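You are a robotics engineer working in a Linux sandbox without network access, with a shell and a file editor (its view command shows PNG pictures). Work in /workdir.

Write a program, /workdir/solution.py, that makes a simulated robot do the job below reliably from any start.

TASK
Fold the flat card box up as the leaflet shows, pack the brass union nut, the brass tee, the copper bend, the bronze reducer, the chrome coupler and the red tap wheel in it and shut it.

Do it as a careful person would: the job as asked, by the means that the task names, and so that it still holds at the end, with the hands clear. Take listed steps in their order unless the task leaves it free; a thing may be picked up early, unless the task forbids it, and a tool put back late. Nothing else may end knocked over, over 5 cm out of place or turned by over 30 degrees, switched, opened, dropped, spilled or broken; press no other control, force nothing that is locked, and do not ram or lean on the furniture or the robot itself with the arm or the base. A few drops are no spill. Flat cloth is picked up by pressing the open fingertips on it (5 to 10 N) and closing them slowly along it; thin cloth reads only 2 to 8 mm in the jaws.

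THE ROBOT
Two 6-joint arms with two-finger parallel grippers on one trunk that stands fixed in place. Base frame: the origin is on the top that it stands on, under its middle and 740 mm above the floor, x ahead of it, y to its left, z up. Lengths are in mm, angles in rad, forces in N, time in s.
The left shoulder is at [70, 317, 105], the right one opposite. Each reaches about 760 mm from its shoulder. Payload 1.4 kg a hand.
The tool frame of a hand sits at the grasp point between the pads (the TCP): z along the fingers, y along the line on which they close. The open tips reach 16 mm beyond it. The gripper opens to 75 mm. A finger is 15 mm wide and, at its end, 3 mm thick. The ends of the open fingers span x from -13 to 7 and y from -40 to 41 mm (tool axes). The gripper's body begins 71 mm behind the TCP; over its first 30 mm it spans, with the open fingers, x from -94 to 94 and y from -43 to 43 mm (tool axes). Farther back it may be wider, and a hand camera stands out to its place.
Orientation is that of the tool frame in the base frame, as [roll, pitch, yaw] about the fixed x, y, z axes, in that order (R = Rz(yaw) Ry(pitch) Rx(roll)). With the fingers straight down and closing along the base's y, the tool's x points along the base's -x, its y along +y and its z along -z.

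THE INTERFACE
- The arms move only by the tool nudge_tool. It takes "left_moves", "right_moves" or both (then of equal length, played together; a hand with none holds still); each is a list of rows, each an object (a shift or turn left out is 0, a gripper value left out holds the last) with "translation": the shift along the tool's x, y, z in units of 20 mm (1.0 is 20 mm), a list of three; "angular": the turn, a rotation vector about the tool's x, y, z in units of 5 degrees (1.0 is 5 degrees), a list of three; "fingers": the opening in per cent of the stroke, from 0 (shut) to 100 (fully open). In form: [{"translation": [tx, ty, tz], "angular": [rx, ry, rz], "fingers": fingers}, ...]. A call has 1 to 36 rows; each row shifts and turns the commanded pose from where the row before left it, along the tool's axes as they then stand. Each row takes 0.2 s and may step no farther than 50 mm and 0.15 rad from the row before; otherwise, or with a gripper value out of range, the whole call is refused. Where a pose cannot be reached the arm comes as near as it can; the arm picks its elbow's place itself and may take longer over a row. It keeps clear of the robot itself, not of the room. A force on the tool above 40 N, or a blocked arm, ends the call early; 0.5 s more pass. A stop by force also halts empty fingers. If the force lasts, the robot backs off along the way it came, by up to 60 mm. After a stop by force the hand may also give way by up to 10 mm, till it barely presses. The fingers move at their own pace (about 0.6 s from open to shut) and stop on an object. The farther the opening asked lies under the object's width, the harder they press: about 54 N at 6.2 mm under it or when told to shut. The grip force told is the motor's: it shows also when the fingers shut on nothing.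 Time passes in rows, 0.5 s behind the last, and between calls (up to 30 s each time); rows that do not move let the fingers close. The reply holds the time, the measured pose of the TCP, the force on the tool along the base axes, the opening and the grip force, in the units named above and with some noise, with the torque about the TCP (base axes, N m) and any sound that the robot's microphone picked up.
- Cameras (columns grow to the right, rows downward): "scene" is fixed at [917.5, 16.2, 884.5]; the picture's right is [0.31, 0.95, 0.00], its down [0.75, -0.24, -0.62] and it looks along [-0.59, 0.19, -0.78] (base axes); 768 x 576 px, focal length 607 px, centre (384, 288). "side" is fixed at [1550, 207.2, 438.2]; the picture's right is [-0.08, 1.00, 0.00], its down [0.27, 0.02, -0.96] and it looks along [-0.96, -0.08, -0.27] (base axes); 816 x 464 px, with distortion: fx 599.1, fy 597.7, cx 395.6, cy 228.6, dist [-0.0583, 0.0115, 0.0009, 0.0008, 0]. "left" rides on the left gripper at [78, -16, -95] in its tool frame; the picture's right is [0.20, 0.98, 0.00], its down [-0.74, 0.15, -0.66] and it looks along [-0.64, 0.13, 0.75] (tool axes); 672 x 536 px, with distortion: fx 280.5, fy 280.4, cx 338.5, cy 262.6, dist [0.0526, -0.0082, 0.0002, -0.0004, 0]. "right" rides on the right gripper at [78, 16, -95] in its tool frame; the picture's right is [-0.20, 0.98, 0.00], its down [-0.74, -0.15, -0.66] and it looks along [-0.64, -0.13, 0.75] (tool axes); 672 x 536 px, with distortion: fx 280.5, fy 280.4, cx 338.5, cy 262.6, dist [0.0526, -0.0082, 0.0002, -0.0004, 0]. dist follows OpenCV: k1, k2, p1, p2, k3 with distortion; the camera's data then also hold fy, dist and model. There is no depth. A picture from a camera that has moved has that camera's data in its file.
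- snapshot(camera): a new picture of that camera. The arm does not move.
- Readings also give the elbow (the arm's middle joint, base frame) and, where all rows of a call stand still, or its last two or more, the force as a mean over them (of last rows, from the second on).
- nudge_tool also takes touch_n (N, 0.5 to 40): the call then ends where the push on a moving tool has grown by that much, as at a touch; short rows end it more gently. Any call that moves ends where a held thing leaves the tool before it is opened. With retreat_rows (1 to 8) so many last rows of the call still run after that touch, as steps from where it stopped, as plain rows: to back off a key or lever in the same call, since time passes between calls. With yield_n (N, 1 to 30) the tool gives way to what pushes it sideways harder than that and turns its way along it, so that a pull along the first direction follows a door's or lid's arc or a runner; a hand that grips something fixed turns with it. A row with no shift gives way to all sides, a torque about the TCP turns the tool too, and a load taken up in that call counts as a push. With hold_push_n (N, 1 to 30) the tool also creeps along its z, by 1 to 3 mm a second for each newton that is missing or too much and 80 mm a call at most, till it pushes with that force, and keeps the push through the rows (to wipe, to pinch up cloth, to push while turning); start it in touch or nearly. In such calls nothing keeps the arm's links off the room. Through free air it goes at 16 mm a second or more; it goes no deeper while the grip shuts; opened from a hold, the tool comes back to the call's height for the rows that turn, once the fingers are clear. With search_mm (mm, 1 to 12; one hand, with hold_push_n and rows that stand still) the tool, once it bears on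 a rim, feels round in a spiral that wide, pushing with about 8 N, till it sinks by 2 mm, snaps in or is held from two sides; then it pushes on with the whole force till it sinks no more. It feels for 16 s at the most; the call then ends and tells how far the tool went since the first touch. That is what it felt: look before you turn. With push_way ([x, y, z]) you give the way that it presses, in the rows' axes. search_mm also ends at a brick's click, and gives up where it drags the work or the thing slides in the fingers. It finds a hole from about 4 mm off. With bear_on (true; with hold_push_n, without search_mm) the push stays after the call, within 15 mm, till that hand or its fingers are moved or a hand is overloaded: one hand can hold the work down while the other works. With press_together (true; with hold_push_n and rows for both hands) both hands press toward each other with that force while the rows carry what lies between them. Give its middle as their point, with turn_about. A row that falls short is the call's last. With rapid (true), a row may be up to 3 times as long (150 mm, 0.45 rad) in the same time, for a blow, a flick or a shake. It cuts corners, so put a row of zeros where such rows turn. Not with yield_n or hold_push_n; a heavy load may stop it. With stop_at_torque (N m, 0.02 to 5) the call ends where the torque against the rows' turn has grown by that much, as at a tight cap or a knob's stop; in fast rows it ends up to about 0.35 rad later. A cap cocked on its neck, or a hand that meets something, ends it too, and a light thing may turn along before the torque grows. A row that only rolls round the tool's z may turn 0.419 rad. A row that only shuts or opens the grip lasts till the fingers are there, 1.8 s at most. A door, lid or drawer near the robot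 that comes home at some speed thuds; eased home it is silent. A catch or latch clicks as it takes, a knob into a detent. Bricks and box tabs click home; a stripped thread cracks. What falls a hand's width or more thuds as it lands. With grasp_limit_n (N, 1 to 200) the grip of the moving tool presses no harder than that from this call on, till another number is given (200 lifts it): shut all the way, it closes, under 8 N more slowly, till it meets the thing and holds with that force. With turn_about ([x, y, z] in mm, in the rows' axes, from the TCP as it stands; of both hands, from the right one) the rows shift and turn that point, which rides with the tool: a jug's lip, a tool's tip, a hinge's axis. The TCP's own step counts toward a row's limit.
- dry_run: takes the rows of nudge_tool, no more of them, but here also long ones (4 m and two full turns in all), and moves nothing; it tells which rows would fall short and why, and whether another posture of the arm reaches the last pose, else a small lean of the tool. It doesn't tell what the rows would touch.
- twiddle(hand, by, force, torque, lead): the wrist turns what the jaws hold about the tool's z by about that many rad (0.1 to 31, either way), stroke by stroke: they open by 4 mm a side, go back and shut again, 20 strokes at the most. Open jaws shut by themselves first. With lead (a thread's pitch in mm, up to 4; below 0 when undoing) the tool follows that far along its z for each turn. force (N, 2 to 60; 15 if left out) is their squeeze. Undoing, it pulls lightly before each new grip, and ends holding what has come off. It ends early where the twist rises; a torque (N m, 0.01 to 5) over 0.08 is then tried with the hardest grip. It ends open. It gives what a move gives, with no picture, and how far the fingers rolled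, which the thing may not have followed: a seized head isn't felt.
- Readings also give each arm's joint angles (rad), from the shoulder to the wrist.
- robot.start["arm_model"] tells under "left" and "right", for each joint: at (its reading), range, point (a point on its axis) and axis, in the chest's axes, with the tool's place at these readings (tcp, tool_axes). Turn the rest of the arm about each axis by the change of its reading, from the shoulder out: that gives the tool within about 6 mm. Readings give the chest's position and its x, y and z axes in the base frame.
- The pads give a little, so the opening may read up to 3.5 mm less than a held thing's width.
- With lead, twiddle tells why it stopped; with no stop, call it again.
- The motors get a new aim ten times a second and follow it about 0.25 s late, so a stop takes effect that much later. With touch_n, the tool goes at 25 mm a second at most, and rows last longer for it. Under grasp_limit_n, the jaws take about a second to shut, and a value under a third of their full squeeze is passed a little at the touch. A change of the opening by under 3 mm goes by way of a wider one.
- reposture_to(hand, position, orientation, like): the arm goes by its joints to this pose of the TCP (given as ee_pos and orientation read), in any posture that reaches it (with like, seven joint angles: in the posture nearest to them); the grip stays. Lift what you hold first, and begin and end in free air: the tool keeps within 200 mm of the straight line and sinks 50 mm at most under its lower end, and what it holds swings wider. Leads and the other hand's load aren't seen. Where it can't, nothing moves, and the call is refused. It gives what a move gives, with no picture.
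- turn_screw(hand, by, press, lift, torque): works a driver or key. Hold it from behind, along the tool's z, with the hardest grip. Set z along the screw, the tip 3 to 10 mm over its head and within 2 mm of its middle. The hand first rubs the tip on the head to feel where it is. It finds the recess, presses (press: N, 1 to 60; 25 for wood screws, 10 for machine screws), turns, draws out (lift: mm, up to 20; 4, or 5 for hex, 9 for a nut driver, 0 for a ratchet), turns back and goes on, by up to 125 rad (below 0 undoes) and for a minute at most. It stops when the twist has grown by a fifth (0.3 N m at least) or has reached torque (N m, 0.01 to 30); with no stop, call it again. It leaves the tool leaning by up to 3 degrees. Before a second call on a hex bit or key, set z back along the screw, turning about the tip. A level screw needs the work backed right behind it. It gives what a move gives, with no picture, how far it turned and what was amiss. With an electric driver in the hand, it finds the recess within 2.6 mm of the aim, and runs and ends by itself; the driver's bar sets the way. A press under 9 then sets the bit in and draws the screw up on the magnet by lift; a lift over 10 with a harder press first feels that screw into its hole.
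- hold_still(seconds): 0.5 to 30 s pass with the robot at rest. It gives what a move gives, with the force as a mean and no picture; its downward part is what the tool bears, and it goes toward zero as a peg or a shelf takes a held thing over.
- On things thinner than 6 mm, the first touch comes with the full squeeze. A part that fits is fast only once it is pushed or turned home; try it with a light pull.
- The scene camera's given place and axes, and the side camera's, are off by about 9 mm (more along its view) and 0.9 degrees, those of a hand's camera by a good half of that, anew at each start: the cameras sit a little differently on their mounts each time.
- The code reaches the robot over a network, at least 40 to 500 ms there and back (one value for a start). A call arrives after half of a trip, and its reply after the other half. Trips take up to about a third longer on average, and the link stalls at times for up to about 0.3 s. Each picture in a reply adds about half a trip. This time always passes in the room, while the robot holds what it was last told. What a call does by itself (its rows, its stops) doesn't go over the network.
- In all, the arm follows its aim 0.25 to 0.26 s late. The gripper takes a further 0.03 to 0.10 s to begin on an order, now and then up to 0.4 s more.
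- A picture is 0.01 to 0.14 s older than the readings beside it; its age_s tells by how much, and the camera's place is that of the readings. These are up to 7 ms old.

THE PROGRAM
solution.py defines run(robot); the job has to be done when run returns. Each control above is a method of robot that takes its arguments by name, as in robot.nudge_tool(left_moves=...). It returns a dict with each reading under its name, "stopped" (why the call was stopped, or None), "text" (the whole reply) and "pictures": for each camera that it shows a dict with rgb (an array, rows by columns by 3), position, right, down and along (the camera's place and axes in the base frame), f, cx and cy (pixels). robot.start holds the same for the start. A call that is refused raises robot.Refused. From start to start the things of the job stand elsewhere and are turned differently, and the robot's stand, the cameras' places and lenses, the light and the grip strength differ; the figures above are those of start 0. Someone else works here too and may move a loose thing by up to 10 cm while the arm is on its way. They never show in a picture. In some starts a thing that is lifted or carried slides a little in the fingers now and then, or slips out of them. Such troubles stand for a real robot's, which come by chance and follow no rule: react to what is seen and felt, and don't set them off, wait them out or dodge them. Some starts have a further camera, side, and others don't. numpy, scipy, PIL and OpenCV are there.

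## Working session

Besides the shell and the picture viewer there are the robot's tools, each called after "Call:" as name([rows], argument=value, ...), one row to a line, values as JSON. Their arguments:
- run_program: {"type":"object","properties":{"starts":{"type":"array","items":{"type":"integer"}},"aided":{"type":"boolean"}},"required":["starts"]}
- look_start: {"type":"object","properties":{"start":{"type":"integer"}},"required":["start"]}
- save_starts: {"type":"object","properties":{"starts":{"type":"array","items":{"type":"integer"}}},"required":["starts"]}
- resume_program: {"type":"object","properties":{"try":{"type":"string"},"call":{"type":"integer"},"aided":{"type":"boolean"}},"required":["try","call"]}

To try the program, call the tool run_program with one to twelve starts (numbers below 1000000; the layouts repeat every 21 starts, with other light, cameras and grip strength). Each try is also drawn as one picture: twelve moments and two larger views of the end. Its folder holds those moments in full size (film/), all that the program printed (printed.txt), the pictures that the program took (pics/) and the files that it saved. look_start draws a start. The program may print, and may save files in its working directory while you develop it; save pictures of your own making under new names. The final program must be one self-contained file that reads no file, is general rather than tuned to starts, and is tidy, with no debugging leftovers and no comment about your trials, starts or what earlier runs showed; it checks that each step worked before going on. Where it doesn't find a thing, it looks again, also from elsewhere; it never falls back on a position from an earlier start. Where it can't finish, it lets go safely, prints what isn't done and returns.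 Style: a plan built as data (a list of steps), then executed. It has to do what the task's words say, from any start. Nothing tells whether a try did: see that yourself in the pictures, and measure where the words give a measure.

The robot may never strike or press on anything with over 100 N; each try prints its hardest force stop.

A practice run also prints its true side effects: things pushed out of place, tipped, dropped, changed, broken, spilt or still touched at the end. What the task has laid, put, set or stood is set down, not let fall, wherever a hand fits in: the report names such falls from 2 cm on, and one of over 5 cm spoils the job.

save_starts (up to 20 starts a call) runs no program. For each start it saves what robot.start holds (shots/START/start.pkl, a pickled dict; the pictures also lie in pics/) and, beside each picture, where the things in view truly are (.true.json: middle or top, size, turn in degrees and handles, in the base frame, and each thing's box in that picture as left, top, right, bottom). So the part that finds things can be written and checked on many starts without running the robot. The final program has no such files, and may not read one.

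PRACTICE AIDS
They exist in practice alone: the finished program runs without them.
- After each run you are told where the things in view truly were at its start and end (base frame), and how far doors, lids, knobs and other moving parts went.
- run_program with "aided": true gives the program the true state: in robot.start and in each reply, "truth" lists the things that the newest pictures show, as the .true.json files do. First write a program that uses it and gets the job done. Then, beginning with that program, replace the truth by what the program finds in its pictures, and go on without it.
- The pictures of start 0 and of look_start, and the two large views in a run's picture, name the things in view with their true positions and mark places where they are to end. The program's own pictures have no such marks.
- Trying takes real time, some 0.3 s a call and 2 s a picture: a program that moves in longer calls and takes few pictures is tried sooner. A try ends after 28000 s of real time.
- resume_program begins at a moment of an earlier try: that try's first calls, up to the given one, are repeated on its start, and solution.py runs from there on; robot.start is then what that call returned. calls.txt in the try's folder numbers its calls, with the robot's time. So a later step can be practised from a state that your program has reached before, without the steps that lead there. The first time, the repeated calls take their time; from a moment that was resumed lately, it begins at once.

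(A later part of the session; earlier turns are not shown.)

```bash
cd /workdir; sed -n 1120,1455p solution.py; sed -n 1895,1975p solution.py
```

```text
    "right corner": ("left", pose([170, 110, 110], upright(-130, 15))),
    "by the lid": ("left", pose([190, 190, 150], upright(-165, 25))),
}


def firm_panels(angles):
    """The panels whose places are sure: those that still lie flat, and the walls once they are locked."""
    locked = angles.get("inner wall", 0) > 80
    return [name for name, T in panel_poses(angles).items() if np.allclose(T, np.eye(4)) or locked and name in WALLS]


def scene_agrees(rig, frame):
    """Whether the scene camera shows the box at that frame rather than where it was; a close view may deceive."""
    view = rig.view("scene")
    there, here = (find_box([view], T, rig.angles, 6, 2, finest=0.9)[1] for T in (frame, rig.box))
    return there >= here


def locate(rig, views):
    """Correct the box frame by these views, if they show it well; whether they show it at all."""
    firm = firm_panels(rig.angles)
    frame, quality = find_box(views, rig.box, rig.angles, 6, 2, firm)
    if quality < 0.35:
        moved, better = find_box(views, rig.box, rig.angles, 40 if rig.holder else 112, 20, firm)
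        if better > max(quality + 0.08, 0.2) and (strides(frame, moved, 15, 0.1) < 1 or scene_agrees(rig, moved)):
            frame, quality = moved, better
    if quality > 0.2:
        rig.box = frame
    if rig.pinching:
        jaws = rig.at("right")
        rig.box = rig.box @ planar(*jaws[:2, 3], wrap(yaw_of(jaws), 180)) @ shift(-jaws[0, 3], -PINCH[1, 3])
    return quality > 0.15


def keep_track(rig, cameras):
    """Correct the box frame by these cameras where they are; if they do not show the box, search for it."""
    if not locate(rig, [rig.view(camera) for camera in cameras]):
        search_from_afar(rig)


def look_from(rig, place):
    """A view by a camera where it is, or from a lookout if there is room for the hand."""
    if place in LOOKOUTS:
        place, goal = LOOKOUTS[place]
        if rig.crowding(place, [rig.arms[place].solve(rig.box @ goal)[0]], rig.width(place)) < 100:
            rig.travel(place, goal, rig.width(place))
    return rig.view(place)


def creases_stand(rig, rounds, creases):
    """Whether each crease, given as (least, usual, most) angle, shows within its bounds.

    Each round adds the views from one or more places, till they show that it is so.
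    """
    rig.angles.update({name: usual for name, (_, usual, _) in creases.items()})
    views = []
    for places in rounds:
        views += [look_from(rig, place) for place in places.split(", ")]
        good = locate(rig, views)
        for name, (least, usual, most) in creases.items():
            angle, quality = find_angle(views, rig.box, rig.angles, name, usual)
            if quality > 0.2:
                rig.angles[name] = angle
            good &= quality > 0.2 and least <= angle <= most
        if good:
            return True
    return False


# ---------------------------------------------------------------- folding the walls

SIGN = {"left": -1, "right": 1}
FRONT = ["left corner", "left front", "scene"]
FRONT_HINGE = np.array([0, -69.2, CARD / 2])


def rays(way, angle):
    """For a panel that lay flat toward way and is raised by angle: the way out along it, and its inner normal."""
    return cos(angle) * compass(way) + sin(angle) * UP, cos(angle) * UP - sin(angle) * compass(way)


def let_go_of_card(rig):
    if rig.pinching:
        rig.move(grip={"right": 32}, right=pose([*rig.at("right")[:2, 3], PINCH[2, 3]], PINCH[:3, :3]))
    if rig.holder:
        rig.lift_off(rig.holder, 70)
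    rig.holder, rig.pinching = None, False


def hold_down(rig, hand, place, R, force):
    """Press shut fingers on the card at the table's edge, so that the other hand can work on it."""
    spot = pose([*place, CARD], R)
    if rig.holder == hand:
        way = [rig.aim(hand), shift(z=12) @ rig.aim(hand), shift(z=12) @ spot]
    else:
        if rig.holder:
            other = rig.holder
            let_go_of_card(rig)
            rig.travel(other, LOOKOUTS[OTHER[other] + " flank"][1], 0)
        rig.travel(hand, shift(z=65) @ spot, 0)
        if not locate(rig, [rig.view(h) for h in HANDS]) or not at_edge(rig, 2.5):
            bring_to_edge(rig)
            rig.travel(hand, shift(z=65) @ spot, 0)
        way = [shift(z=3) @ spot]
    rig.move(**{hand: way + [(spot, -force * UP)]})
    rig.holder = hand


def raise_side(rig, side):
    """Get a finger under the overhanging end of a side and fold it well past upright, since it springs back."""
    s, hand, way, opening = SIGN[side], OTHER[side], 90 - 90 * SIGN[side], 38

    def stage(angle):
        slant = np.clip(angle, 45, 85)
        (out, normal), (shaft, across) = rays(way, angle), rays(way, slant)
        tip = np.array([s * 96.5, np.interp(angle, [20, 90], [-58, -45]), CARD / 2])
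        tip += 45 * out - 22 * shaft if angle <= 45 else np.interp(angle, [45, 90, 135], [23, 27, 32]) * out
        tip -= np.interp(angle, [90, 135], [1.5, 3]) * normal
        push = normal * np.interp(angle, [0, 5, 10, 20, 45, 80, 95, 135], [0, 2, 3.5, 4, 4, 5, 6.5, 7.5])
        push -= out * np.interp(angle, [0, 5, 10, 20, 30, 45, 90, 135], [0, 3, 5, 4, 2.5, 0, 0, -3])
        R = leaning(-90, way + 180, 90 - slant) @ turn("y", -22 if s > 0 else -5)
        return pose(tip + across * opening / 2, R), push

    hold_down(rig, side, (-15 * s, 10), leaning(-80, 0, 33) if s > 0 else leaning(-90, -140, 33), 23)
    first = max(rig.angles.get(side + " side", 0) - 15, 0)
    start = stage(first)[0]
    entry = start @ shift(z=-45) if first else shift(x=30 * s) @ start
    rig.travel(hand, shift(20 * s, -5, 55) @ entry, opening)
    rig.move(step=15, **{hand: [entry, entry, entry, start]})
    rig.move(step=7, **{hand: [start] + [stage(a) for a in (3, 5, 8, *range(10, 46, 5)) if a > first]})
    rig.follow(hand, [stage(a) for a in (45, 65, 85, 105, 120, 132, 141, 141) if a > first], 10, 4)
    rig.wait(1.5)
    rig.move(step=12, **{hand: [stage(a)[0] for a in (115, 95, 80)] + [stage(80)[0] @ shift(z=-45)]})


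def fold_ear(rig, side, end):
    """Sweep an ear of a raised side inward with shut fingers; end is -1 at the front and 1 at the back."""
    s, hand = SIGN[side], OTHER[side]

    def stage(angle, height=None):
        R, radius, stand_off, low = leaning(90 * end, 0, np.interp(angle, [30, 90], [27, 8])), 35, 7, 16
        force = np.interp(angle, [-20, 0, 20, 90, 150, 170], [0, 2, 1.5, 1, 1.5, 2.5])
        if s > 0:
            pitch = np.interp(angle, [90, 160], [38, 15]) if end > 0 else 20
            R = leaning(-90, 180, np.interp(angle, [40, 110], [30, 0])) @ turn("y", -pitch)
            radius = 37 if end > 0 else np.interp(angle, [40, 110], [44, 38])
            stand_off = np.interp(angle, [40, 90, 130], [7, 10 if end > 0 else 13, 8.5])
            low = 16 if end > 0 else np.interp(angle, [40, 90], [16, 22])
        out, normal = np.array([[-sin(angle), cos(angle), 0], [-cos(angle), -sin(angle), 0]]) * [s, end, 1]
        hinge = np.array([s * np.interp(angle, [0, 90, 150], [96, 99, 102]), 65.8 * end, height or low])
        return pose(hinge + radius * out - stand_off * normal, R), force * normal

    if rig.holder != side or rig.aim(side)[1, 3] > 12 or abs(rig.aim(side)[0, 3] + 15) < 8:
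        hold_down(rig, side, *(((-45, 0), leaning(-80, 0, 30)) if s > 0 else ((10, 10), leaning(-90, -140, 30))), 19)
    first = max(rig.angles.get(f"{side} {'back' if end > 0 else 'front'} ear", 0) - 40, -40)
    rig.travel(hand, stage(first, 75)[0], 0)
    rig.move(step=25, **{hand: stage(first)[0]})
    last = 160 + 20 * end
    rig.follow(hand, [stage(a) for a in (*range(-20, last + 1, 20), last) if a > first], 10, 3)
    rig.wait(1)
    back = [stage(135), stage(110), stage(100, 70)] if end > 0 else [stage(105), stage(95, 70)]
    rig.move(step=15, **{hand: [T for T, _ in back]})


def straighten_side(rig, side):
    """Push a side back up that has leant outward while its ears were folded."""
    s, hand = SIGN[side], OTHER[side]
    R = leaning(-90, 180, 6) @ turn("y", -20) if s > 0 else leaning(-90, 0, 8)
    rig.travel(hand, pose([135 * s, 0, 70], R), 0)
    rig.move(step=20, **{hand: [pose([x * s, 0, z], R) for x, z in ((135, 25), (105, 25), (135, 70))]})


def raise_front(rig):
    """Get shut fingers under the overhanging front panels and swing them up about the floor's crease."""
    def stage(angle):
        (out, normal), (shaft, across) = rays(-90, angle), rays(-90, np.interp(angle, [40, 90], [40, 80]))
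        tip = FRONT_HINGE + [-10, 0, 0] + (93 * out - 22 * shaft if angle <= 40 else 71 * out) - 1.5 * normal - 4 * across
        push = normal * np.interp(angle, [0, 5, 15, 25, 90], [0, 2, 3.5, 2.5, 3.5])
        push -= out * np.interp(angle, [0, 5, 15, 30, 40], [0, 2, 3, 1, 0])
        return pose(tip, pointing([np.interp(angle, [40, 90], [0.55, 0.15]), 0, 0] - shaft, across)), push

    rig.travel("right", pose([-170, -120, 110], leaning(-60, 30, 20)), 0)
    hold_down(rig, "left", (5, 22), leaning(-150, -90, 38), 22)
    start = stage(0)[0]
    rig.travel("right", shift(0, -45, 40) @ start, 0)
    rig.move(step=18, right=[shift(y=-40) @ start, start])
    rig.move(step=9, right=[stage(a) for a in (3, 5, 8, *range(10, 40, 5), *range(40, 91, 10))])
    rig.wait(1)
    rig.move(step=20, right=[stage(70)[0], shift(0, -45, 10) @ stage(45)[0]])


def hold_back_wall(rig):
    if rig.holder != "left" or rig.aim("left")[1, 3] < 80:
        hold_down(rig, "left", (0, 95), leaning(-125, -90, 35), 20)


def crease_wall_top(rig):
    """Slip the jaws over the raised panels down to the wall's top crease, and roll them to break it."""
    def stage(wall, slant, force=0, back=None):
        (out, normal), (shaft, across) = rays(-90, wall), rays(-90, slant)
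        tip = FRONT_HINGE + [-30, 0, 0] + 43 * out + (1.5 * normal - 3 * across if back is None else back * shaft)
        return pose(tip, leaning(0, 90, 90 - slant) @ turn("y", -np.interp(slant, [45, 100], [25, 0]))), -force * normal

    hold_back_wall(rig)
    wall = rig.angles["front wall"]
    slant = wall + rig.angles.get("wall top", 0)
    rig.travel("right", shift(z=-12) @ stage(wall, slant, back=80)[0], 50)
    rig.move(step=15, right=[stage(wall, slant, back=70), stage(wall, slant, back=0)])
    rig.grip("right", 6)
    for stages in ([(45, 65, 4), (35, 85, 6)], [(28, 110, 6), (26, 130, 6)]):
        rig.move(step=6, angle=0.06, right=[stage(*s) for s in stages])
        rig.wait(1.5)
    rig.move(step=10, right=[stage(35, 115, 2), stage(45, 105)])
    rig.move(step=15, grip={"right": 42}, right=stage(45, 105, back=60))


def astride_front(opening, height, force=0, lean=0):
    """The outer finger lies against the upright front wall with its tip at that height, the other is inside."""
    R = leaning(0, 90, lean)
    return pose([-10, -70.7, height] + R[:, 1] * opening / 2, R), np.array([0, 1.0, -force])


def roll_inner_wall(rig):
    """Bring the front wall upright and the inner wall over the ears, so that the jaws end astride them."""
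    R = leaning(0, 90, 15)

    def stage(slant, wall, force):
        out, normal = rays(-90, slant)
        tip = FRONT_HINGE + [-10, 0, 0] + 45.1 * rays(-90, wall)[0] + 41.7 * out - 1.5 * normal
        return pose(tip - R[:, 1] * 25, R), force * normal

    if rig.angles.get("inner wall", 0) < 15:
        way = [stage(*s) for s in ((95, 42, 0), (115, 58, 1.4), (138, 70, 2.2), (156, 78, 3), (170, 84, 5))]
    else:
        way = [(about(FRONT_HINGE, turn("x", tilt)) @ astride_front(44, 40, 0, 30 - tilt / 2)[0], NO_PUSH)
               for tilt in (50, 35, 20, 0)]
    rig.travel("right", shift(0, -25, 50) @ way[0][0], 44)
    rig.move(right=shift(y=-25) @ way[0][0])
    rig.move(step=6, right=way + [astride_front(44, 35, 9, 12)])


def fold_inner_wall(rig):
    """Press the inner wall down over the ears with one finger and pinch it to the front wall."""
    hold_back_wall(rig)
    roll_inner_wall(rig)
    for force in (17, 20, 23, 26, 26):
        # The wall drags the ears inward, where they prop it up; they spring back when it is eased.
        rig.move(step=5, grip={"right": 48}, right=astride_front(48, 42, 0, 27))
        rig.move(grip={"right": 41}, right=astride_front(41, 42, 0, 27))
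        rig.move(step=6, right=astride_front(41, 35, 9, 15))
        rig.move(step=3, grip={"right": 8}, squeeze=14, right=astride_front(36, 31, force, 15))
        rig.wait(1.5)
        if rig.at("right")[2, 3] < 25:
            break
    else:
        raise Failed("the inner wall does not give way")
    rig.angles["inner wall"] = 30
    rig.move(step=5, right=astride_front(26, 8, 10, 15))
    if rig.width("right") > 31:
        raise Failed("the inner wall is wedged between the jaws")
    for _ in range(3):
        opening = rig.width("right") + 6
        rig.move(angle=0.08, grip={"right": opening}, squeeze=FULL_SQUEEZE, right=astride_front(opening - 2, 6, 5))
        rig.move(step=4, grip={"right": 8}, right=astride_front(16, 5, 8, 5))
        rig.wait(1)
        if rig.width("right") < 13:
            break


def inner_wall_down(rig):
    _, y, z = rig.at("right")[:3, 3]
    if z > 18 or y < -72 or not 7 < rig.width("right") < 13:
        return False
    rig.angles.update({"front wall": 89, "wall top": 80, "inner wall": 98, "left side": 88, "right side": 88,
                       "left front ear": 90, "right front ear": 90})
    return True


def drag_inner_wall(rig):
    """Pinch the double wall high up and drag the inner one down till its tabs catch in the slots."""
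    for _ in range(3):
        rig.grip("right", 18)
        rig.move(step=10, right=astride_front(11, 22))
        rig.grip("right", 8)
        rig.move(right=astride_front(10, 17, 26))
        rig.wait(1.5)
        rig.move(right=astride_front(10, 14, 4))
        if tabs_clicked(rig):
            break
    rig.grip("right", 30)
    rig.move(step=20, right=astride_front(26, 68)[0])


def refold_front(rig):
    """Tabs that have not caught let the front wall spring open again; fold it up anew."""
    rig.angles.update({"front wall": 42, "wall top": 52, "inner wall": 60, "left side": 80, "right side": 80})
    let_go_of_card(rig)
    fold_inner_wall(rig)
    if not inner_wall_down(rig):
        raise Failed("the inner wall does not go down")


def seat_tabs(rig):
    """Bring the inner wall's tabs into the slots, then press them home from above."""
    if rig.at("right")[2, 3] > 30 and not tabs_clicked(rig):
        refold_front(rig)
    if rig.at("right")[2, 3] < 30:
        drag_inner_wall(rig)
    else:
        hold_back_wall(rig)
        rig.travel("right", astride_front(26, 68)[0], 38)
    on_top = pose([-10, -61.5, 48], upright(-90, 5))
    rig.move(angle=0.14, right=shift(z=20) @ on_top)
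    rig.move(step=6, right=[shift(z=3) @ on_top, (on_top, -20 * UP)])
    rig.wait(0.5)
    rig.angles.update({"wall top": 88, "inner wall": 92})
    rig.move(right=[on_top, shift(z=20) @ on_top])


def tabs_clicked(rig):
    return rig.sounds.count("click") >= 2


def front_locked(rig):
    pressed = rig.angles["wall top"] > 85
    return pressed and tabs_clicked(rig) and creases_stand(rig, FRONT, {"front wall": (80, 89, 100)})


# ---------------------------------------------------------------- creasing the lid

# Places of the box in the table frame, where the arms have room for the work and the tray is not in the way.
SQUARE = planar(-60, 56, 0)
FOR_LEFT_WING = planar(-68, 34, -42)
FOR_SHUTTING = planar(-68, 118, -45)


Step = namedtuple("Step", "text action check")


def doing(function, *arguments):
    return lambda rig: function(rig, *arguments)


def showing(places, creases):
    return doing(creases_stand, places, creases)


def side_steps(side):
    places = [side + " flank", side + " corner", "scene"]
    return [Step(f"raise the {side} side", doing(raise_side, side), showing(places, {side + " side": (73, 79, 110)}))]


def ear_steps(side):
    places = [side + " flank", side + " corner", "scene"]
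    return [
        Step(f"fold in the {side} back ear", doing(fold_ear, side, 1),
             showing(places, {side + " side": (50, 68, 110), side + " back ear": (86, 98, 130)})),
        Step(f"fold in the {side} front ear", doing(fold_ear, side, -1),
             showing(places, {side + " side": (50, 68, 110), side + " front ear": (60, 80, 110)})),
        Step(f"set the {side} side upright", doing(straighten_side, side), showing(places, {side + " side": (70, 80, 110)})),
    ]


LID = ["left, scene", "by the lid", "right corner"]
PLAN = [
    Step("find the box", find_blank, measured),
    Step("slide it to the table's edge", bring_to_edge, at_edge),
    Step("measure the arms against it", measure_arms, measured),
    *side_steps("left"), *side_steps("right"), *ear_steps("right"), *ear_steps("left"),
    Step("raise the front wall", raise_front, showing(FRONT, {"front wall": (33, 48, 75)})),
    Step("fold the wall's top over", crease_wall_top, showing(FRONT, {"front wall": (20, 42, 75), "wall top": (38, 52, 90)})),
    Step("fold the inner wall down", fold_inner_wall, inner_wall_down),
    Step("press its tabs into the slots", seat_tabs, front_locked),
    Step("raise the back wall and the lid", doing(lift_lid, (112, 229), 94), showing(LID, {"back wall": (24, 39, 50)})),
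    Step("fold in the right wing", doing(crease_wing, "right"), showing(LID, {"back wall": (16, 29, 42), "right wing": (60, 78, 130)})),
    Step("fold in the left wing", doing(crease_wing, "left"), showing(LID, {"back wall": (16, 28, 42), "left wing": (60, 78, 130)})),
    Step("fold in the flap", crease_flap, showing(LID, {"back wall": (0, 16, 40), "flap": (44, 58, 85)})),
    Step("set the right wing upright", doing(press_wing, "right"), showing(LID, {"back wall": (0, 7, 40), "right wing": (86, 93, 130)})),
    Step("set the left wing upright", doing(press_wing, "left"), showing(LID, {"back wall": (0, 6, 40), "left wing": (86, 93, 130)})),
    Step("raise the lid again", doing(lift_lid, (70, 243), 82), showing(LID, {"back wall": (18, 28, 44)})),
    *[Step(f"pack the {name}", doing(pack, name), doing(packed, [name])) for name in FITTINGS],
    Step("see that all six are in the box", pack_the_rest, doing(packed, FITTINGS)),
    Step("swing the lid over", swing_lid, doing(lid_shows, ["over", "sprung back", "ajar"])),
    Step("tuck the flap in", tuck_flap, doing(lid_shows, ["tucked", "shut"])),
    Step("press the lid home", press_lid, doing(lid_shows, ["shut"])),
    Step("take the hands away", clear_hands, hands_clear),
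]
TRIES = 4


def carry_out(rig, step):
    """Do a step till its check passes."""
    for _ in range(TRIES):
        try:
            step.action(rig)
            if step.check(rig):
                return
            print(f"Not yet done: {step.text}.")
        except Failed as trouble:
            print(f"Trouble in the step '{step.text}': {trouble}.")
            back_off(rig)
            with suppress(Failed):
                if step.check(rig):
                    return
    raise GiveUp(f"the step '{step.text}' does not work")


def run(robot):
    rig = Rig(robot)
    for index, step in enumerate(PLAN):
        try:
            carry_out(rig, step)
        except GiveUp as reason:
            let_go(rig)
            print(f"Stopped, as {reason}. Not done:", "; ".join(left.text for left in PLAN[index:]) + ".")
            return
    print("The box is folded, packed and shut.")
```

```bash
cd /workdir; sed -n 765,945p solution.py; sed -n 255,356p runs/101_start5049/calls.txt | cut -c1-220; ls runs/101_start5049/pics | tail -40
```

```text
class Rig:
    """The two arms and what is known of the box. Poses and pushes are given in the box frame."""

    def __init__(self, robot):
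        self.robot, self.reply, self.sounds = robot, robot.start, ""
        self.arms = {hand: Arm(hand, robot.start) for hand in HANDS}
        self.scene = camera_pose(robot.start["pictures"]["scene"])
        self.box, self.table, self.angles = np.eye(4), None, {}
        self.sightings, self.overviews, self.placements = [], [], []
        self.fittings, self.missed = {}, []
        self.holder, self.pinching = None, False
        self.carrying = None        # the pose in which the left hand took the fitting that it holds

    def joints(self, hand):
        return np.array(self.reply[hand + "_joint angles"])[JOINTS]

    def width(self, hand):
        return self.reply[hand + "_gripper_width"]

    def at(self, hand):
        return inv(self.box) @ self.arms[hand].tip(self.joints(hand))

    def aim(self, hand):
        return inv(self.box) @ self.arms[hand].tip(self.arms[hand].goal)

    def balls(self, hand):
        return self.arms[hand].balls(self.joints(hand), self.width(hand))

    def call(self, tool, **arguments):
        reply = getattr(self.robot, tool)(**arguments)
        self.sounds += " ".join(re.findall(r"heard:.*", reply["text"]))
        if tool != "snapshot":
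            self.reply = reply
        return reply

    def wait(self, seconds):
        self.call("hold_still", seconds=seconds)

    def view(self, camera):
        balls = np.vstack([TRUNK] + [self.balls(hand)[:-1 if hand == camera else None] for hand in HANDS])
        for _ in range(3):
            picture = self.call("snapshot", camera=camera)["pictures"][camera]
            if camera == "scene":
                return View(picture, self.scene, balls)
            arm = self.arms[camera]
            creep = inv(reading(self.reply, camera) @ TIP @ arm.mount) @ camera_pose(picture)
            view = View(picture, arm.tip(self.joints(camera)) @ arm.true_mount() @ creep, balls)
            if norm(creep[:3, 3]) < 2.5:
                break
            self.wait(0.5)
        return view

    def command(self, hand, T):
        """Set the pose from which a hand's next rows count."""
        self.arms[hand].told = T
        with suppress(self.robot.Refused):
            self.call("reposture_to", hand=hand, position=T[:3, 3].tolist(), like=self.reply[hand + "_joint angles"],
                      orientation=Rotation.from_matrix(T[:3, :3]).as_euler("xyz").tolist())

    def resync(self):
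        """After a stop the commanded poses are not known; command each arm to where it is."""
        for hand in HANDS:
            self.command(hand, reading(self.reply, hand))

    def play(self, paths, widths, squeeze=None):
        """Run lists of (joints, push) together; a width is an opening or a pair (from, to)."""
        count, done = max(map(len, paths.values()), default=0), 0
        for hand in paths:
            self.arms[hand].mind(self.joints(hand))
        while done < count:
            moves = {"grasp_limit_n": squeeze} if squeeze else {}
            for hand, path in paths.items():
                moves[hand + "_moves"] = rows = []
                for i in range(done, min(done + 36, count)):
                    rows.append(self.arms[hand].row(*path[min(i, len(path) - 1)]))
                    if hand in widths:
                        rows[-1]["fingers"] = float(np.interp(i + 1, [0, count], np.resize(widths[hand], 2))) / 0.75
            try:
                text, stop = itemgetter("text", "stopped")(self.call("nudge_tool", **moves))
            except self.robot.Refused as refusal:
                text = stop = str(refusal)
            if not stop and "out of reach" not in text:
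                done += 36
                continue
            self.resync()
            if "left the tool" not in text or self.carrying is not None:
                for hand, arm in self.arms.items():
                    arm.goal, arm.push = self.joints(hand), NO_PUSH
                raise Failed(stop or "an arm could not reach its pose")
            self.play({hand: [(arm.goal, arm.push)] * 3 for hand, arm in self.arms.items() if hand not in paths}, {})
            row = re.search(r"row (\d+)", text)
            done += (int(row[1]) if row else len(rows)) - 1
            count = max(count, done + 3)

    def move(self, step=30, angle=0.1, grip=None, squeeze=None, **ways):
        """Move hands together in straight lines, each through a list of poses or (pose, push)."""
        lines = {}
        for hand, way in ways.items():
            way = [p if isinstance(p, tuple) else (p, NO_PUSH) for p in (way if isinstance(way, list) else [way])]
            lines[hand] = [(self.box @ self.aim(hand), self.arms[hand].push)]
            lines[hand] += [(self.box @ T, self.box[:3, :3] @ push) for T, push in way]
        paths = {hand: [] for hand in ways}
        for k in range(1, max(map(len, lines.values()))):
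            legs = {hand: (line[min(k, len(line)) - 1], line[min(k, len(line) - 1)]) for hand, line in lines.items()}
            n = max(math.ceil(strides(A, B, step, angle) + norm(g - f) / 3 - 1e-6) for (A, f), (B, g) in legs.values())
            for hand, ((A, f), (B, g)) in legs.items():
                for t in np.linspace(0, 1, max(n, 1) + 1)[1:]:
                    paths[hand].append((self.arms[hand].solve(blend(A, B, t))[0], f + (g - f) * t))
        self.play(paths, grip or {}, squeeze)

    def follow(self, hand, stages, step, most):
        """Move through (pose, push) stages, and make up with so many newtons at most for what the hand lags."""
        arm, R, extra = self.arms[hand], self.box[:3, :3], np.zeros(3)
        for T, push in stages:
            self.move(step=step, **{hand: (T, push + extra)})
            lag = (T - self.at(hand))[:3, 3]
            if norm(lag) > 22:
                raise Failed(f"the {hand} hand is stuck")
            extra = extra + 0.7 * arm.force_for(arm.goal, R @ lag) @ R
            extra *= most / max(norm(extra), most)

    def grip(self, hand, width):
        self.play({hand: [(self.arms[hand].goal, self.arms[hand].push)]}, {hand: width})

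    def robot_gap(self, hand, balls):
        """The least room between an arm's balls and the trunk, the other arm or its own upper arm."""
        own = np.vstack([[*self.arms[hand].foot + 40 * UP, 45], balls[:9] + [0, 0, 0, 5]])
        return min(gap(balls, TRUNK), gap(balls, self.balls(OTHER[hand])) - 15, gap(balls[19:], own))

    def crowding(self, hand, path, width, farthest_back=FARTHEST_BACK):
        """How much a path of the joints crowds the robot, the box and the table; 0 if it is clear."""
        card = np.pad(apply(self.box, card_points(self.angles)), [(0, 0), (0, 1)])
        total = 0
        for q in path:
            balls = self.arms[hand].balls(q, width)
            gaps = [self.robot_gap(hand, balls), gap(balls, card)]
            if self.table is not None:
                _, inland, height = apply(inv(self.table), balls[19:, :3]).T
                gaps.append((np.hypot(np.minimum(inland, 0), np.maximum(height, 0)) - balls[19:, 3]).min() - 10)
            gaps.append(20 + 250 * (q[1] - farthest_back))
            total += sum(max(20 - room, 0) ** 2 for room in gaps)
        return total

    def travel(self, hand, goal, width):
        """Swing a hand by its joints to a pose, by the way that keeps clearest of everything."""
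        arm = self.arms[hand]
        start, end = arm.tip(arm.goal), self.box @ goal
        routes = [[]] + [[shift(z=up) @ start, shift(z=max(start[2, 3] + up - end[2, 3], 30)) @ end] for up in (40, 90)]
        routes += [[shift(z=up) @ start] for up in (40, 90)] + [[shift(z=up) @ end] for up in (50, 110)]
        routes += [[start @ shift(z=-50), end @ shift(z=-50)]]
        routes += [[pose([*start[:2, 3], high], start[:3, :3]), pose([*end[:2, 3], high], end[:3, :3])]
                   for high in (130, 180)]
        best, farthest_back = None, min(FARTHEST_BACK, arm.goal[1], arm.solve(end)[0][1])
        for route in routes:
            path = [arm.goal]
            for T in route + [end]:
                path += arm.swing(path[-1], arm.solve(T)[0])
            opening = max(width, self.width(hand)) if len(path) < 6 else width
            crowding = self.crowding(hand, path[1:-1], opening, farthest_back)
            if best is None or crowding + 15 * len(path) < best[0]:
                best = crowding + 15 * len(path), path
            if crowding < 20:
                break
        self.play({hand: [(q, NO_PUSH) for q in best[1][1:]]}, {hand: width})
        if (abs(self.joints(hand) - arm.goal) > STICTION + ASTRAY).any():
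            self.command(hand, arm.told)

    def lift_off(self, hand, height=60):
        """Ease a hand's push and take it straight up."""
        self.move(**{hand: [self.aim(hand), shift(z=height) @ self.aim(hand)]})


# ---------------------------------------------------------------- finding and placing the blank

# Ways to look at the blank: height of the tips; heading and way of leaning, from the arm's own bearing; lean.
FIRST_LOOKS = [(140, 0, 0, 15), (110, 5, -60, 20), (50, 10, 0, 5), (110, 40, 40, 22)]
CLOSER_LOOKS = [(120, 0, 0, 15), (80, 0, 65, 30), (80, 0, -65, 30), (80, 0, 0, 35), (80, -65, 0, 12), (80, 65, 0, 12)]
AT_EDGE = planar(-55, 29, 0)
PARKING = {"left": (20, 330), "right": (-25, 330)}

255 414.4 s reposture_to
256 415.7 s reposture_to
257 416.9 s nudge_tool
258 418.1 s nudge_tool
259 420.1 s hold_still
260 422.5 s nudge_tool
261 424.1 s nudge_tool
262 425.7 s nudge_tool
263 427.0 s reposture_to
264 427.8 s reposture_to
265 428.9 s nudge_tool
266 430.1 s nudge_tool
267 431.7 s hold_still
268 433.2 s nudge_tool
269 434.8 s nudge_tool
270 435.6 s reposture_to
271 436.4 s reposture_to
272 437.5 s nudge_tool
273 438.7 s nudge_tool
274 439.8 s nudge_tool
275 442.7 s nudge_tool
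276 444.8 s hold_still
277 446.6 s nudge_tool
278 447.5 s reposture_to
279 448.3 s reposture_to
280 449.5 s nudge_tool
281 450.6 s nudge_tool
282 451.4 s nudge_tool
283 452.6 s nudge_tool
284 453.8 s nudge_tool
285 454.6 s reposture_to
286 455.4 s reposture_to
287 456.6 s nudge_tool
288 457.7 s nudge_tool
289 459.3 s nudge_tool
290 460.2 s reposture_to
291 461.0 s reposture_to
292 462.2 s nudge_tool
293 464.3 s nudge_tool
294 466.3 s hold_still
295 469.0 s nudge_tool
296 470.2 s nudge_tool
297 471.9 s nudge_tool
298 472.9 s nudge_tool
299 475.8 s nudge_tool
300 477.8 s hold_still
301 480.1 s nudge_tool
302 481.0 s nudge_tool
303 482.6 s nudge_tool
304 485.6 s nudge_tool
305 488.4 s nudge_tool
306 489.5 s hold_still
307 491.7 s nudge_tool
308 494.8 s nudge_tool
309 495.7 s nudge_tool
310 495.7 s snapshot
311 495.9 s snapshot
312 496.9 s nudge_tool
313 499.5 s nudge_tool
314 505.4 s nudge_tool
315 507.6 s nudge_tool
316 512.3 s nudge_tool
317 514.1 s nudge_tool
318 515.4 s nudge_tool
319 517.3 s nudge_tool
320 519.0 s nudge_tool
321 521.0 s hold_still
322 523.2 s nudge_tool
323 524.9 s nudge_tool
324 525.9 s nudge_tool
325 527.5 s hold_still
326 529.7 s nudge_tool
327 531.9 s nudge_tool
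328 533.3 s nudge_tool
329 535.6 s nudge_tool
330 536.6 s nudge_tool
331 536.6 s snapshot
332 536.7 s snapshot
333 537.1 s snapshot
334 540.1 s nudge_tool
335 542.4 s nudge_tool
336 544.0 s nudge_tool
337 548.5 s nudge_tool
338 550.8 s nudge_tool
339 550.8 s snapshot
340 550.9 s snapshot
341 555.0 s nudge_tool
342 555.8 s reposture_to
343 558.4 s nudge_tool
344 558.5 s snapshot
345 563.7 s nudge_tool
346 567.8 s nudge_tool
347 569.4 s nudge_tool
348 571.7 s nudge_tool
349 573.9 s nudge_tool
350 574.0 s snapshot
351 574.1 s snapshot
352 578.4 s nudge_tool
353 581.0 s nudge_tool
354 581.1 s snapshot
355 586.2 s nudge_tool
356 589.7 s nudge_tool
385_right.json
385_right.png
389_scene.json
389_scene.png
395_left.json
395_left.png
396_right.json
396_right.png
399_scene.json
399_scene.png
405_left.json
405_left.png
406_right.json
406_right.png
409_scene.json
409_scene.png
415_left.json
415_left.png
416_right.json
416_right.png
419_scene.json
419_scene.png
425_left.json
425_left.png
426_right.json
426_right.png
429_scene.json
429_scene.png
458_left.json
458_left.png
459_right.json
459_right.png
460_scene.json
460_scene.png
466_left.json
466_left.png
467_right.json
467_right.png
470_scene.json
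470_scene.png
```

```bash
cd /workdir; ls runs/101_start5049/pics/*.png | xargs -n1 basename | tr '\n' ' '; echo; ls runs/101_start5049/film; sed -n 195,256p runs/101_start5049/calls.txt | tr '\n' ';'; echo; sed -n 1,80p dev.py
```

```text
000_left.png 000_right.png 000_scene.png 000_side.png 006_scene.png 011_left.png 014_left.png 018_left.png 021_left.png 026_right.png 030_right.png 033_right.png 037_right.png 040_scene.png 048_left.png 049_right.png 057_left.png 058_right.png 062_scene.png 063_left.png 064_right.png 067_left.png 071_left.png 074_left.png 078_left.png 082_left.png 086_left.png 091_right.png 094_right.png 098_right.png 101_right.png 105_right.png 109_right.png 111_scene.png 114_left.png 115_right.png 134_right.png 139_left.png 140_right.png 158_left.png 179_left.png 197_left.png 201_left.png 206_left.png 207_right.png 228_right.png 245_right.png 249_right.png 260_right.png 279_right.png 281_right.png 353_left.png 354_right.png 376_left.png 377_right.png 378_scene.png 384_left.png 385_right.png 389_scene.png 395_left.png 396_right.png 399_scene.png 405_left.png 406_right.png 409_scene.png 415_left.png 416_right.png 419_scene.png 425_left.png 426_right.png 429_scene.png 458_left.png 459_right.png 460_scene.png 466_left.png 467_right.png 470_scene.png 
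00_0s.png
01_30s.png
02_76s.png
03_107s.png
04_149s.png
05_237s.png
06_331s.png
07_505s.png
08_558s.png
09_624s.png
10_713s.png
11_802s.png
195 301.7 s nudge_tool;196 302.9 s nudge_tool;197 303.9 s nudge_tool;198 304.8 s nudge_tool;199 305.8 s nudge_tool;200 306.8 s nudge_tool;201 307.8 s nudge_tool;202 308.8 s nudge_tool;203 309.7 s nudge_tool;204 310.7 s nudge_tool;205 311.7 s nudge_tool;206 312.5 s nudge_tool;207 314.0 s hold_still;208 315.8 s nudge_tool;209 319.0 s nudge_tool;210 319.1 s snapshot;211 322.6 s nudge_tool;212 324.8 s nudge_tool;213 328.0 s nudge_tool;214 328.0 s snapshot;215 330.7 s nudge_tool;216 337.1 s nudge_tool;217 339.5 s nudge_tool;218 341.3 s nudge_tool;219 346.9 s nudge_tool;220 348.5 s hold_still;221 350.9 s nudge_tool;222 355.7 s nudge_tool;223 355.8 s snapshot;224 361.0 s nudge_tool;225 363.4 s nudge_tool;226 364.2 s reposture_to;227 366.0 s nudge_tool;228 367.0 s nudge_tool;229 370.6 s nudge_tool;230 372.6 s hold_still;231 375.5 s nudge_tool;232 376.2 s reposture_to;233 377.0 s reposture_to;234 378.2 s nudge_tool;235 379.4 s nudge_tool;236 381.4 s hold_still;237 383.4 s nudge_tool;238 384.8 s nudge_tool;239 386.4 s nudge_tool;240 386.4 s snapshot;241 388.1 s nudge_tool;242 388.2 s snapshot;243 390.7 s nudge_tool;244 392.0 s nudge_tool;245 397.8 s nudge_tool;246 399.6 s nudge_tool;247 400.4 s nudge_tool;248 402.2 s nudge_tool;249 403.8 s nudge_tool;250 405.8 s hold_still;251 408.9 s nudge_tool;252 409.7 s nudge_tool;253 411.5 s nudge_tool;254 413.7 s nudge_tool;255 414.4 s reposture_to;256 415.7 s reposture_to;
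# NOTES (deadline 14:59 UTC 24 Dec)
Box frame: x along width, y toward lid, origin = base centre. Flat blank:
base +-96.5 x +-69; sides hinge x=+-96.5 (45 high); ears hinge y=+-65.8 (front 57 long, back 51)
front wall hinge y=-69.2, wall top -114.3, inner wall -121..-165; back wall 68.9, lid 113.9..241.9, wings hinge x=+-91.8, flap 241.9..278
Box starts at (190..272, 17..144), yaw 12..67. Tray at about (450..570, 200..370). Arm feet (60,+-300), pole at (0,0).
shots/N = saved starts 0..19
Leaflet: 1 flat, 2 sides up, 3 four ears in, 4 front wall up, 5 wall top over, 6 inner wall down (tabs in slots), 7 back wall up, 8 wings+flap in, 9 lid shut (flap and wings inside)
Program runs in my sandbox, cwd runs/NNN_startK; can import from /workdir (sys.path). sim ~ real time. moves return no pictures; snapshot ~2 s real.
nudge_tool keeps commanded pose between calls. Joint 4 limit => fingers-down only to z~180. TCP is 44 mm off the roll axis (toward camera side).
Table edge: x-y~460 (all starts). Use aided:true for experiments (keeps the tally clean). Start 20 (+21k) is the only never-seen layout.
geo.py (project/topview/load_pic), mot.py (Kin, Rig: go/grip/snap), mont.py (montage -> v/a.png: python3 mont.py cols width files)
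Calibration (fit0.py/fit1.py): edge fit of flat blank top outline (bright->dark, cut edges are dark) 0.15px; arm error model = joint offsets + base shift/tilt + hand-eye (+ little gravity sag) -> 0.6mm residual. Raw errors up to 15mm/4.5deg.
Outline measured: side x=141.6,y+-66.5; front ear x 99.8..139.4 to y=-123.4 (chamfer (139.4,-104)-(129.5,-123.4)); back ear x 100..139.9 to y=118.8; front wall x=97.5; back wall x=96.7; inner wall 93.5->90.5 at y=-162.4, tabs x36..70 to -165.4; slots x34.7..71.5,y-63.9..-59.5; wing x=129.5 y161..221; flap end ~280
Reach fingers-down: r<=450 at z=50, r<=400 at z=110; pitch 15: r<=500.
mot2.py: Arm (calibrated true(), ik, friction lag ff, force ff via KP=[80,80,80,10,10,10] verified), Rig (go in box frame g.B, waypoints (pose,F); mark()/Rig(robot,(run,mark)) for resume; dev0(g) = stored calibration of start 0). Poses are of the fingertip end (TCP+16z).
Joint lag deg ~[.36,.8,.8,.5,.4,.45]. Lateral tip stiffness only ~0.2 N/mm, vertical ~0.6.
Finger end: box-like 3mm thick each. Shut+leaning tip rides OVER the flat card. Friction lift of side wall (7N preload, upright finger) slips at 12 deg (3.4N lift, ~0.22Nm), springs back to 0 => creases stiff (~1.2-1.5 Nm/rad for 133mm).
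Table edge (start 0, measured): (x-y)/1.414=301.3. Table frame: u=(x+y)/1.414-254.6, v=301.3-(x-y)/1.414: left base (0,471), right base (-424,47), pole (-255,301), tray ~(325,150)
"development harness: logs views with truth, marks for resume"
import sys,pickle,time,os,traceback
sys.path.insert(0,'/workdir')
import prog
from prog import *
del run
np.set_printoptions(precision=1,suppress=True,linewidth=200)
NM={'right lid wing':'right wing','left lid wing':'left wing','lid flap':'flap'}
TAB=planar((254.6+301.3)/2**.5,(254.6-301.3)/2**.5,45)
def xy(T): return '(%.1f %.1f %.1f)'%(T[0,3],T[1,3],yaw_of(T))
def ab(n): return 'lid' if n=='lid' else ''.join(w[0] for w in n.split())
class Spy:
    def __init__(s,robot): s.robot=robot; s.start=robot.start; s.Refused=robot.Refused; s.calls=0; s.truth={}; s.known={}; s.t0=time.time()
    def __getattr__(s,n):
        def f(**k):
            r=getattr(s.robot,n)(**k); s.calls+=1; s.last=r
            if V.get('record'): pickle.dump((n,k,r),V['record']); V['record'].flush()
            if n=='snapshot': s.truth={t['name']:t for t in r.get('truth') or []}; s.known.update(s.truth)
            short=[l for l in r['text'].split('\n') if not l.startswith(('left_','right_','chest','clock')) and 'joints allow' not in l and 'so far' not in l] if n!='snapshot' else []
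            if short: print('  !!',s.calls,' / '.join(short)[:260])
            return r
        return f
LOG=[]; V=dict(verbose=True)
def truth_line(rig):
    T=rig.robot.truth; b=T.get('flat card box'); o=''
    if b: o='true '+xy(inv(TAB)@planar(*b['centre'][:2],b['yaw']))+(' tilt %d'%b['tilt'] if b.get('tilt') else '')
    return o+' '+' '.join('%s=%.0f'%(ab(NM.get(n[14:],n[14:])),t['now']) for n,t in T.items() if abs(t.get('now',0))>1.5)
_view=Rig.view
def view(rig,c):
    v=_view(rig,c); p=dict(rig.robot.last['pictures'][c]); p['rgb']=None
    LOG.append(dict(cam=c,pic=p,file=len(LOG),pose=v.pose.copy(),balls=v.balls,box=rig.box.copy(),angles=dict(rig.angles),truth=rig.robot.truth,known=dict(rig.robot.known),r={k:x for k,x in rig.reply.items() if k not in('pictures','truth')},call=rig.robot.calls,step=V.get('step')))
    os.makedirs('views',exist_ok=True); cv2.imwrite('views/%03d.png'%(len(LOG)-1),v.rgb[:,:,::-1].astype(np.uint8))
    if V['verbose']: print('   view',len(LOG)-1,c[0],truth_line(rig)[:V.get('cut',26)])
    return v
Rig.view=view
_play=Rig.play; RES=[]
def play(rig,paths,widths,*a):
    try: _play(rig,paths,widths,*a)
    finally:
        for h in paths:
            a=rig.arms[h]; RES.append(dict(h=h,call=rig.robot.calls,step=V.get('step'),err=np.degrees(rig.joints(h)-a.goal),drag=a.drag.copy(),push=a.push@rig.box[:3,:3],q=a.goal,at=rig.at(h),aim=rig.aim(h),F=np.array(rig.reply[h+'_contact_force'])@rig.box[:3,:3],w=rig.width(h),t=rig.reply['clock']))
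Rig.play=play
def wrap_print(name,fmt):
    f=getattr(prog,name)
    def g(*a,**k):
        t=time.process_time(); r=f(*a,**k)
        if sys._getframe(1).f_code.co_name not in ('search_box','<listcomp>','<genexpr>') or name!='find_box':
            if V['verbose']: print('    ',name,fmt(r,a),'%.1fs'%(time.process_time()-t))
        return r
    setattr(prog,name,g)
def tb(T): return xy(inv(V['rig'].table if V['rig'].table is not None else TAB)@T)
wrap_print('find_box',lambda r,a:tb(r[0])+' q%.2f'%r[1])
wrap_print('search_box',lambda r,a:tb(r[0])+' q%.2f'%r[1])
wrap_print('find_angle',lambda r,a:'%s %.0f q%.2f'%(a[3],*r))
wrap_print('find_table',lambda r,a:xy(inv(TAB)@r))
wrap_print('fit_arms',lambda r,a:' '.join(map(tb,r[1]))+' misses '+str(np.array(r[2])))
MARKS={}
def mark(rig,i):
    d={k:v for k,v in rig.__dict__.items() if k not in("robot","reply","sightings","overviews","follow","grip")}
    MARKS[i]=pickle.dumps((d,rig.robot.calls,rig.robot.known)); save()
def save():
    pickle.dump(MARKS,open('marks.pkl','wb')); pickle.dump((LOG,RES),open('log.pkl','wb'))
def setup(robot,resume=None):
    spy=Spy(robot); rig=Rig.__new__(Rig) if resume else Rig(spy); V['rig']=rig; rig.robot,rig.reply=spy,robot.start
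    if resume:
        rig.__dict__.update({k:v for k,v in Rig(type('S',(),dict(start=pickle.load(open('/workdir/shots/0/start.pkl','rb'))))).__dict__.items() if k not in('robot','reply')})
        d,spy.calls,spy.known=pickle.loads(pickle.load(open('/workdir/runs/%s/marks.pkl'%resume[0],'rb'))[resume[1]]); rig.__dict__.update(d)
        if rig.carrying is False: rig.carrying=None
    return rig
_cs=prog.creases_stand
def creases_stand(rig,places,creases):
    rig.robot.known={}; ok=_cs(rig,places,creases)
    def tr():
        K={NM.get(n[14:],n[14:]):t['now'] for n,t in rig.robot.known.items() if 'now' in t}
        return {n:K.get(n) for n in creases}
    t=tr(); print('  CHECK',ok,' '.join('%s %.0f/%s'%(ab(n),rig.angles[n],t[n]) for n in creases))
    if not ok and V.get('lenient') and all(t[n] is not None and c[0]-3<=t[n]<=c[2] for n,c in creases.items()):
        rig.angles.update({n:c[1] if t[n] is None else t[n] for n,c in creases.items()}); return True
    return ok
prog.creases_stand=creases_stand
```

```bash
cd /workdir; for d in runs/100_* runs/101_*; do cmp -s $d/solution.py solution.py && s=same || s=DIFF; echo "$d $s | $(grep -v '^Stopped' $d/printed.txt | cut -c1-110 | tr '\n' '|')"; done; echo; grep -nE "open\(|pickle|imwrite|imread|truth|import " solution.py; echo; grep -niE "#.*(trial|run [0-9]|start [0-9]|debug|todo)|\"\"\".*(trial|run [0-9]|start [0-9]|debug)" solution.py; python3 -m py_compile solution.py && echo compiles
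```

```text
runs/100_start5035 same | Trouble in the step 'raise the left side': the right hand is stuck.|The box is folded, packed and shut.|
runs/100_start5036 same | The box is folded, packed and shut.|
runs/100_start5037 same | The box is folded, packed and shut.|
runs/100_start5038 same | The box is folded, packed and shut.|
runs/100_start5039 same | The box is folded, packed and shut.|
runs/100_start5040 same | The box is folded, packed and shut.|
runs/100_start5041 same | Trouble in the step 'fold the inner wall down': the inner wall is wedged between the jaws.|The box is folded, packed and shut.|
runs/100_start5042 same | The box is folded, packed and shut.|
runs/100_start5050 same | The box is folded, packed and shut.|
runs/101_start5043 same | The box is folded, packed and shut.|
runs/101_start5044 same | The box is folded, packed and shut.|
runs/101_start5045 same | The box is folded, packed and shut.|
runs/101_start5047 same | The box is folded, packed and shut.|
runs/101_start5048 same | The box is folded, packed and shut.|
runs/101_start5049 same | Not yet done: press its tabs into the slots.|Trouble in the step 'press its tabs into the slots': the inner wall does not go down.|Trouble in the step 'press its tabs into the slots': the inner wall does not go down.|Not yet done: press its tabs into the slots.|
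runs/101_start5051 same | The box is folded, packed and shut.|
runs/101_start5052 same | The box is folded, packed and shut.|
runs/101_start5053 same | The box is folded, packed and shut.|

8:import math
9:import re
10:from collections import namedtuple
11:from contextlib import suppress
12:from itertools import combinations, product
13:from operator import itemgetter
15:import cv2
16:import numpy as np
17:from numpy.linalg import inv, norm
18:from scipy.optimize import least_squares
19:from scipy.spatial.distance import cdist
20:from scipy.spatial.transform import Rotation

541:    """Where the camera stood, seen from the flat blank, by ever narrower rounds of random trials."""
compiles
```

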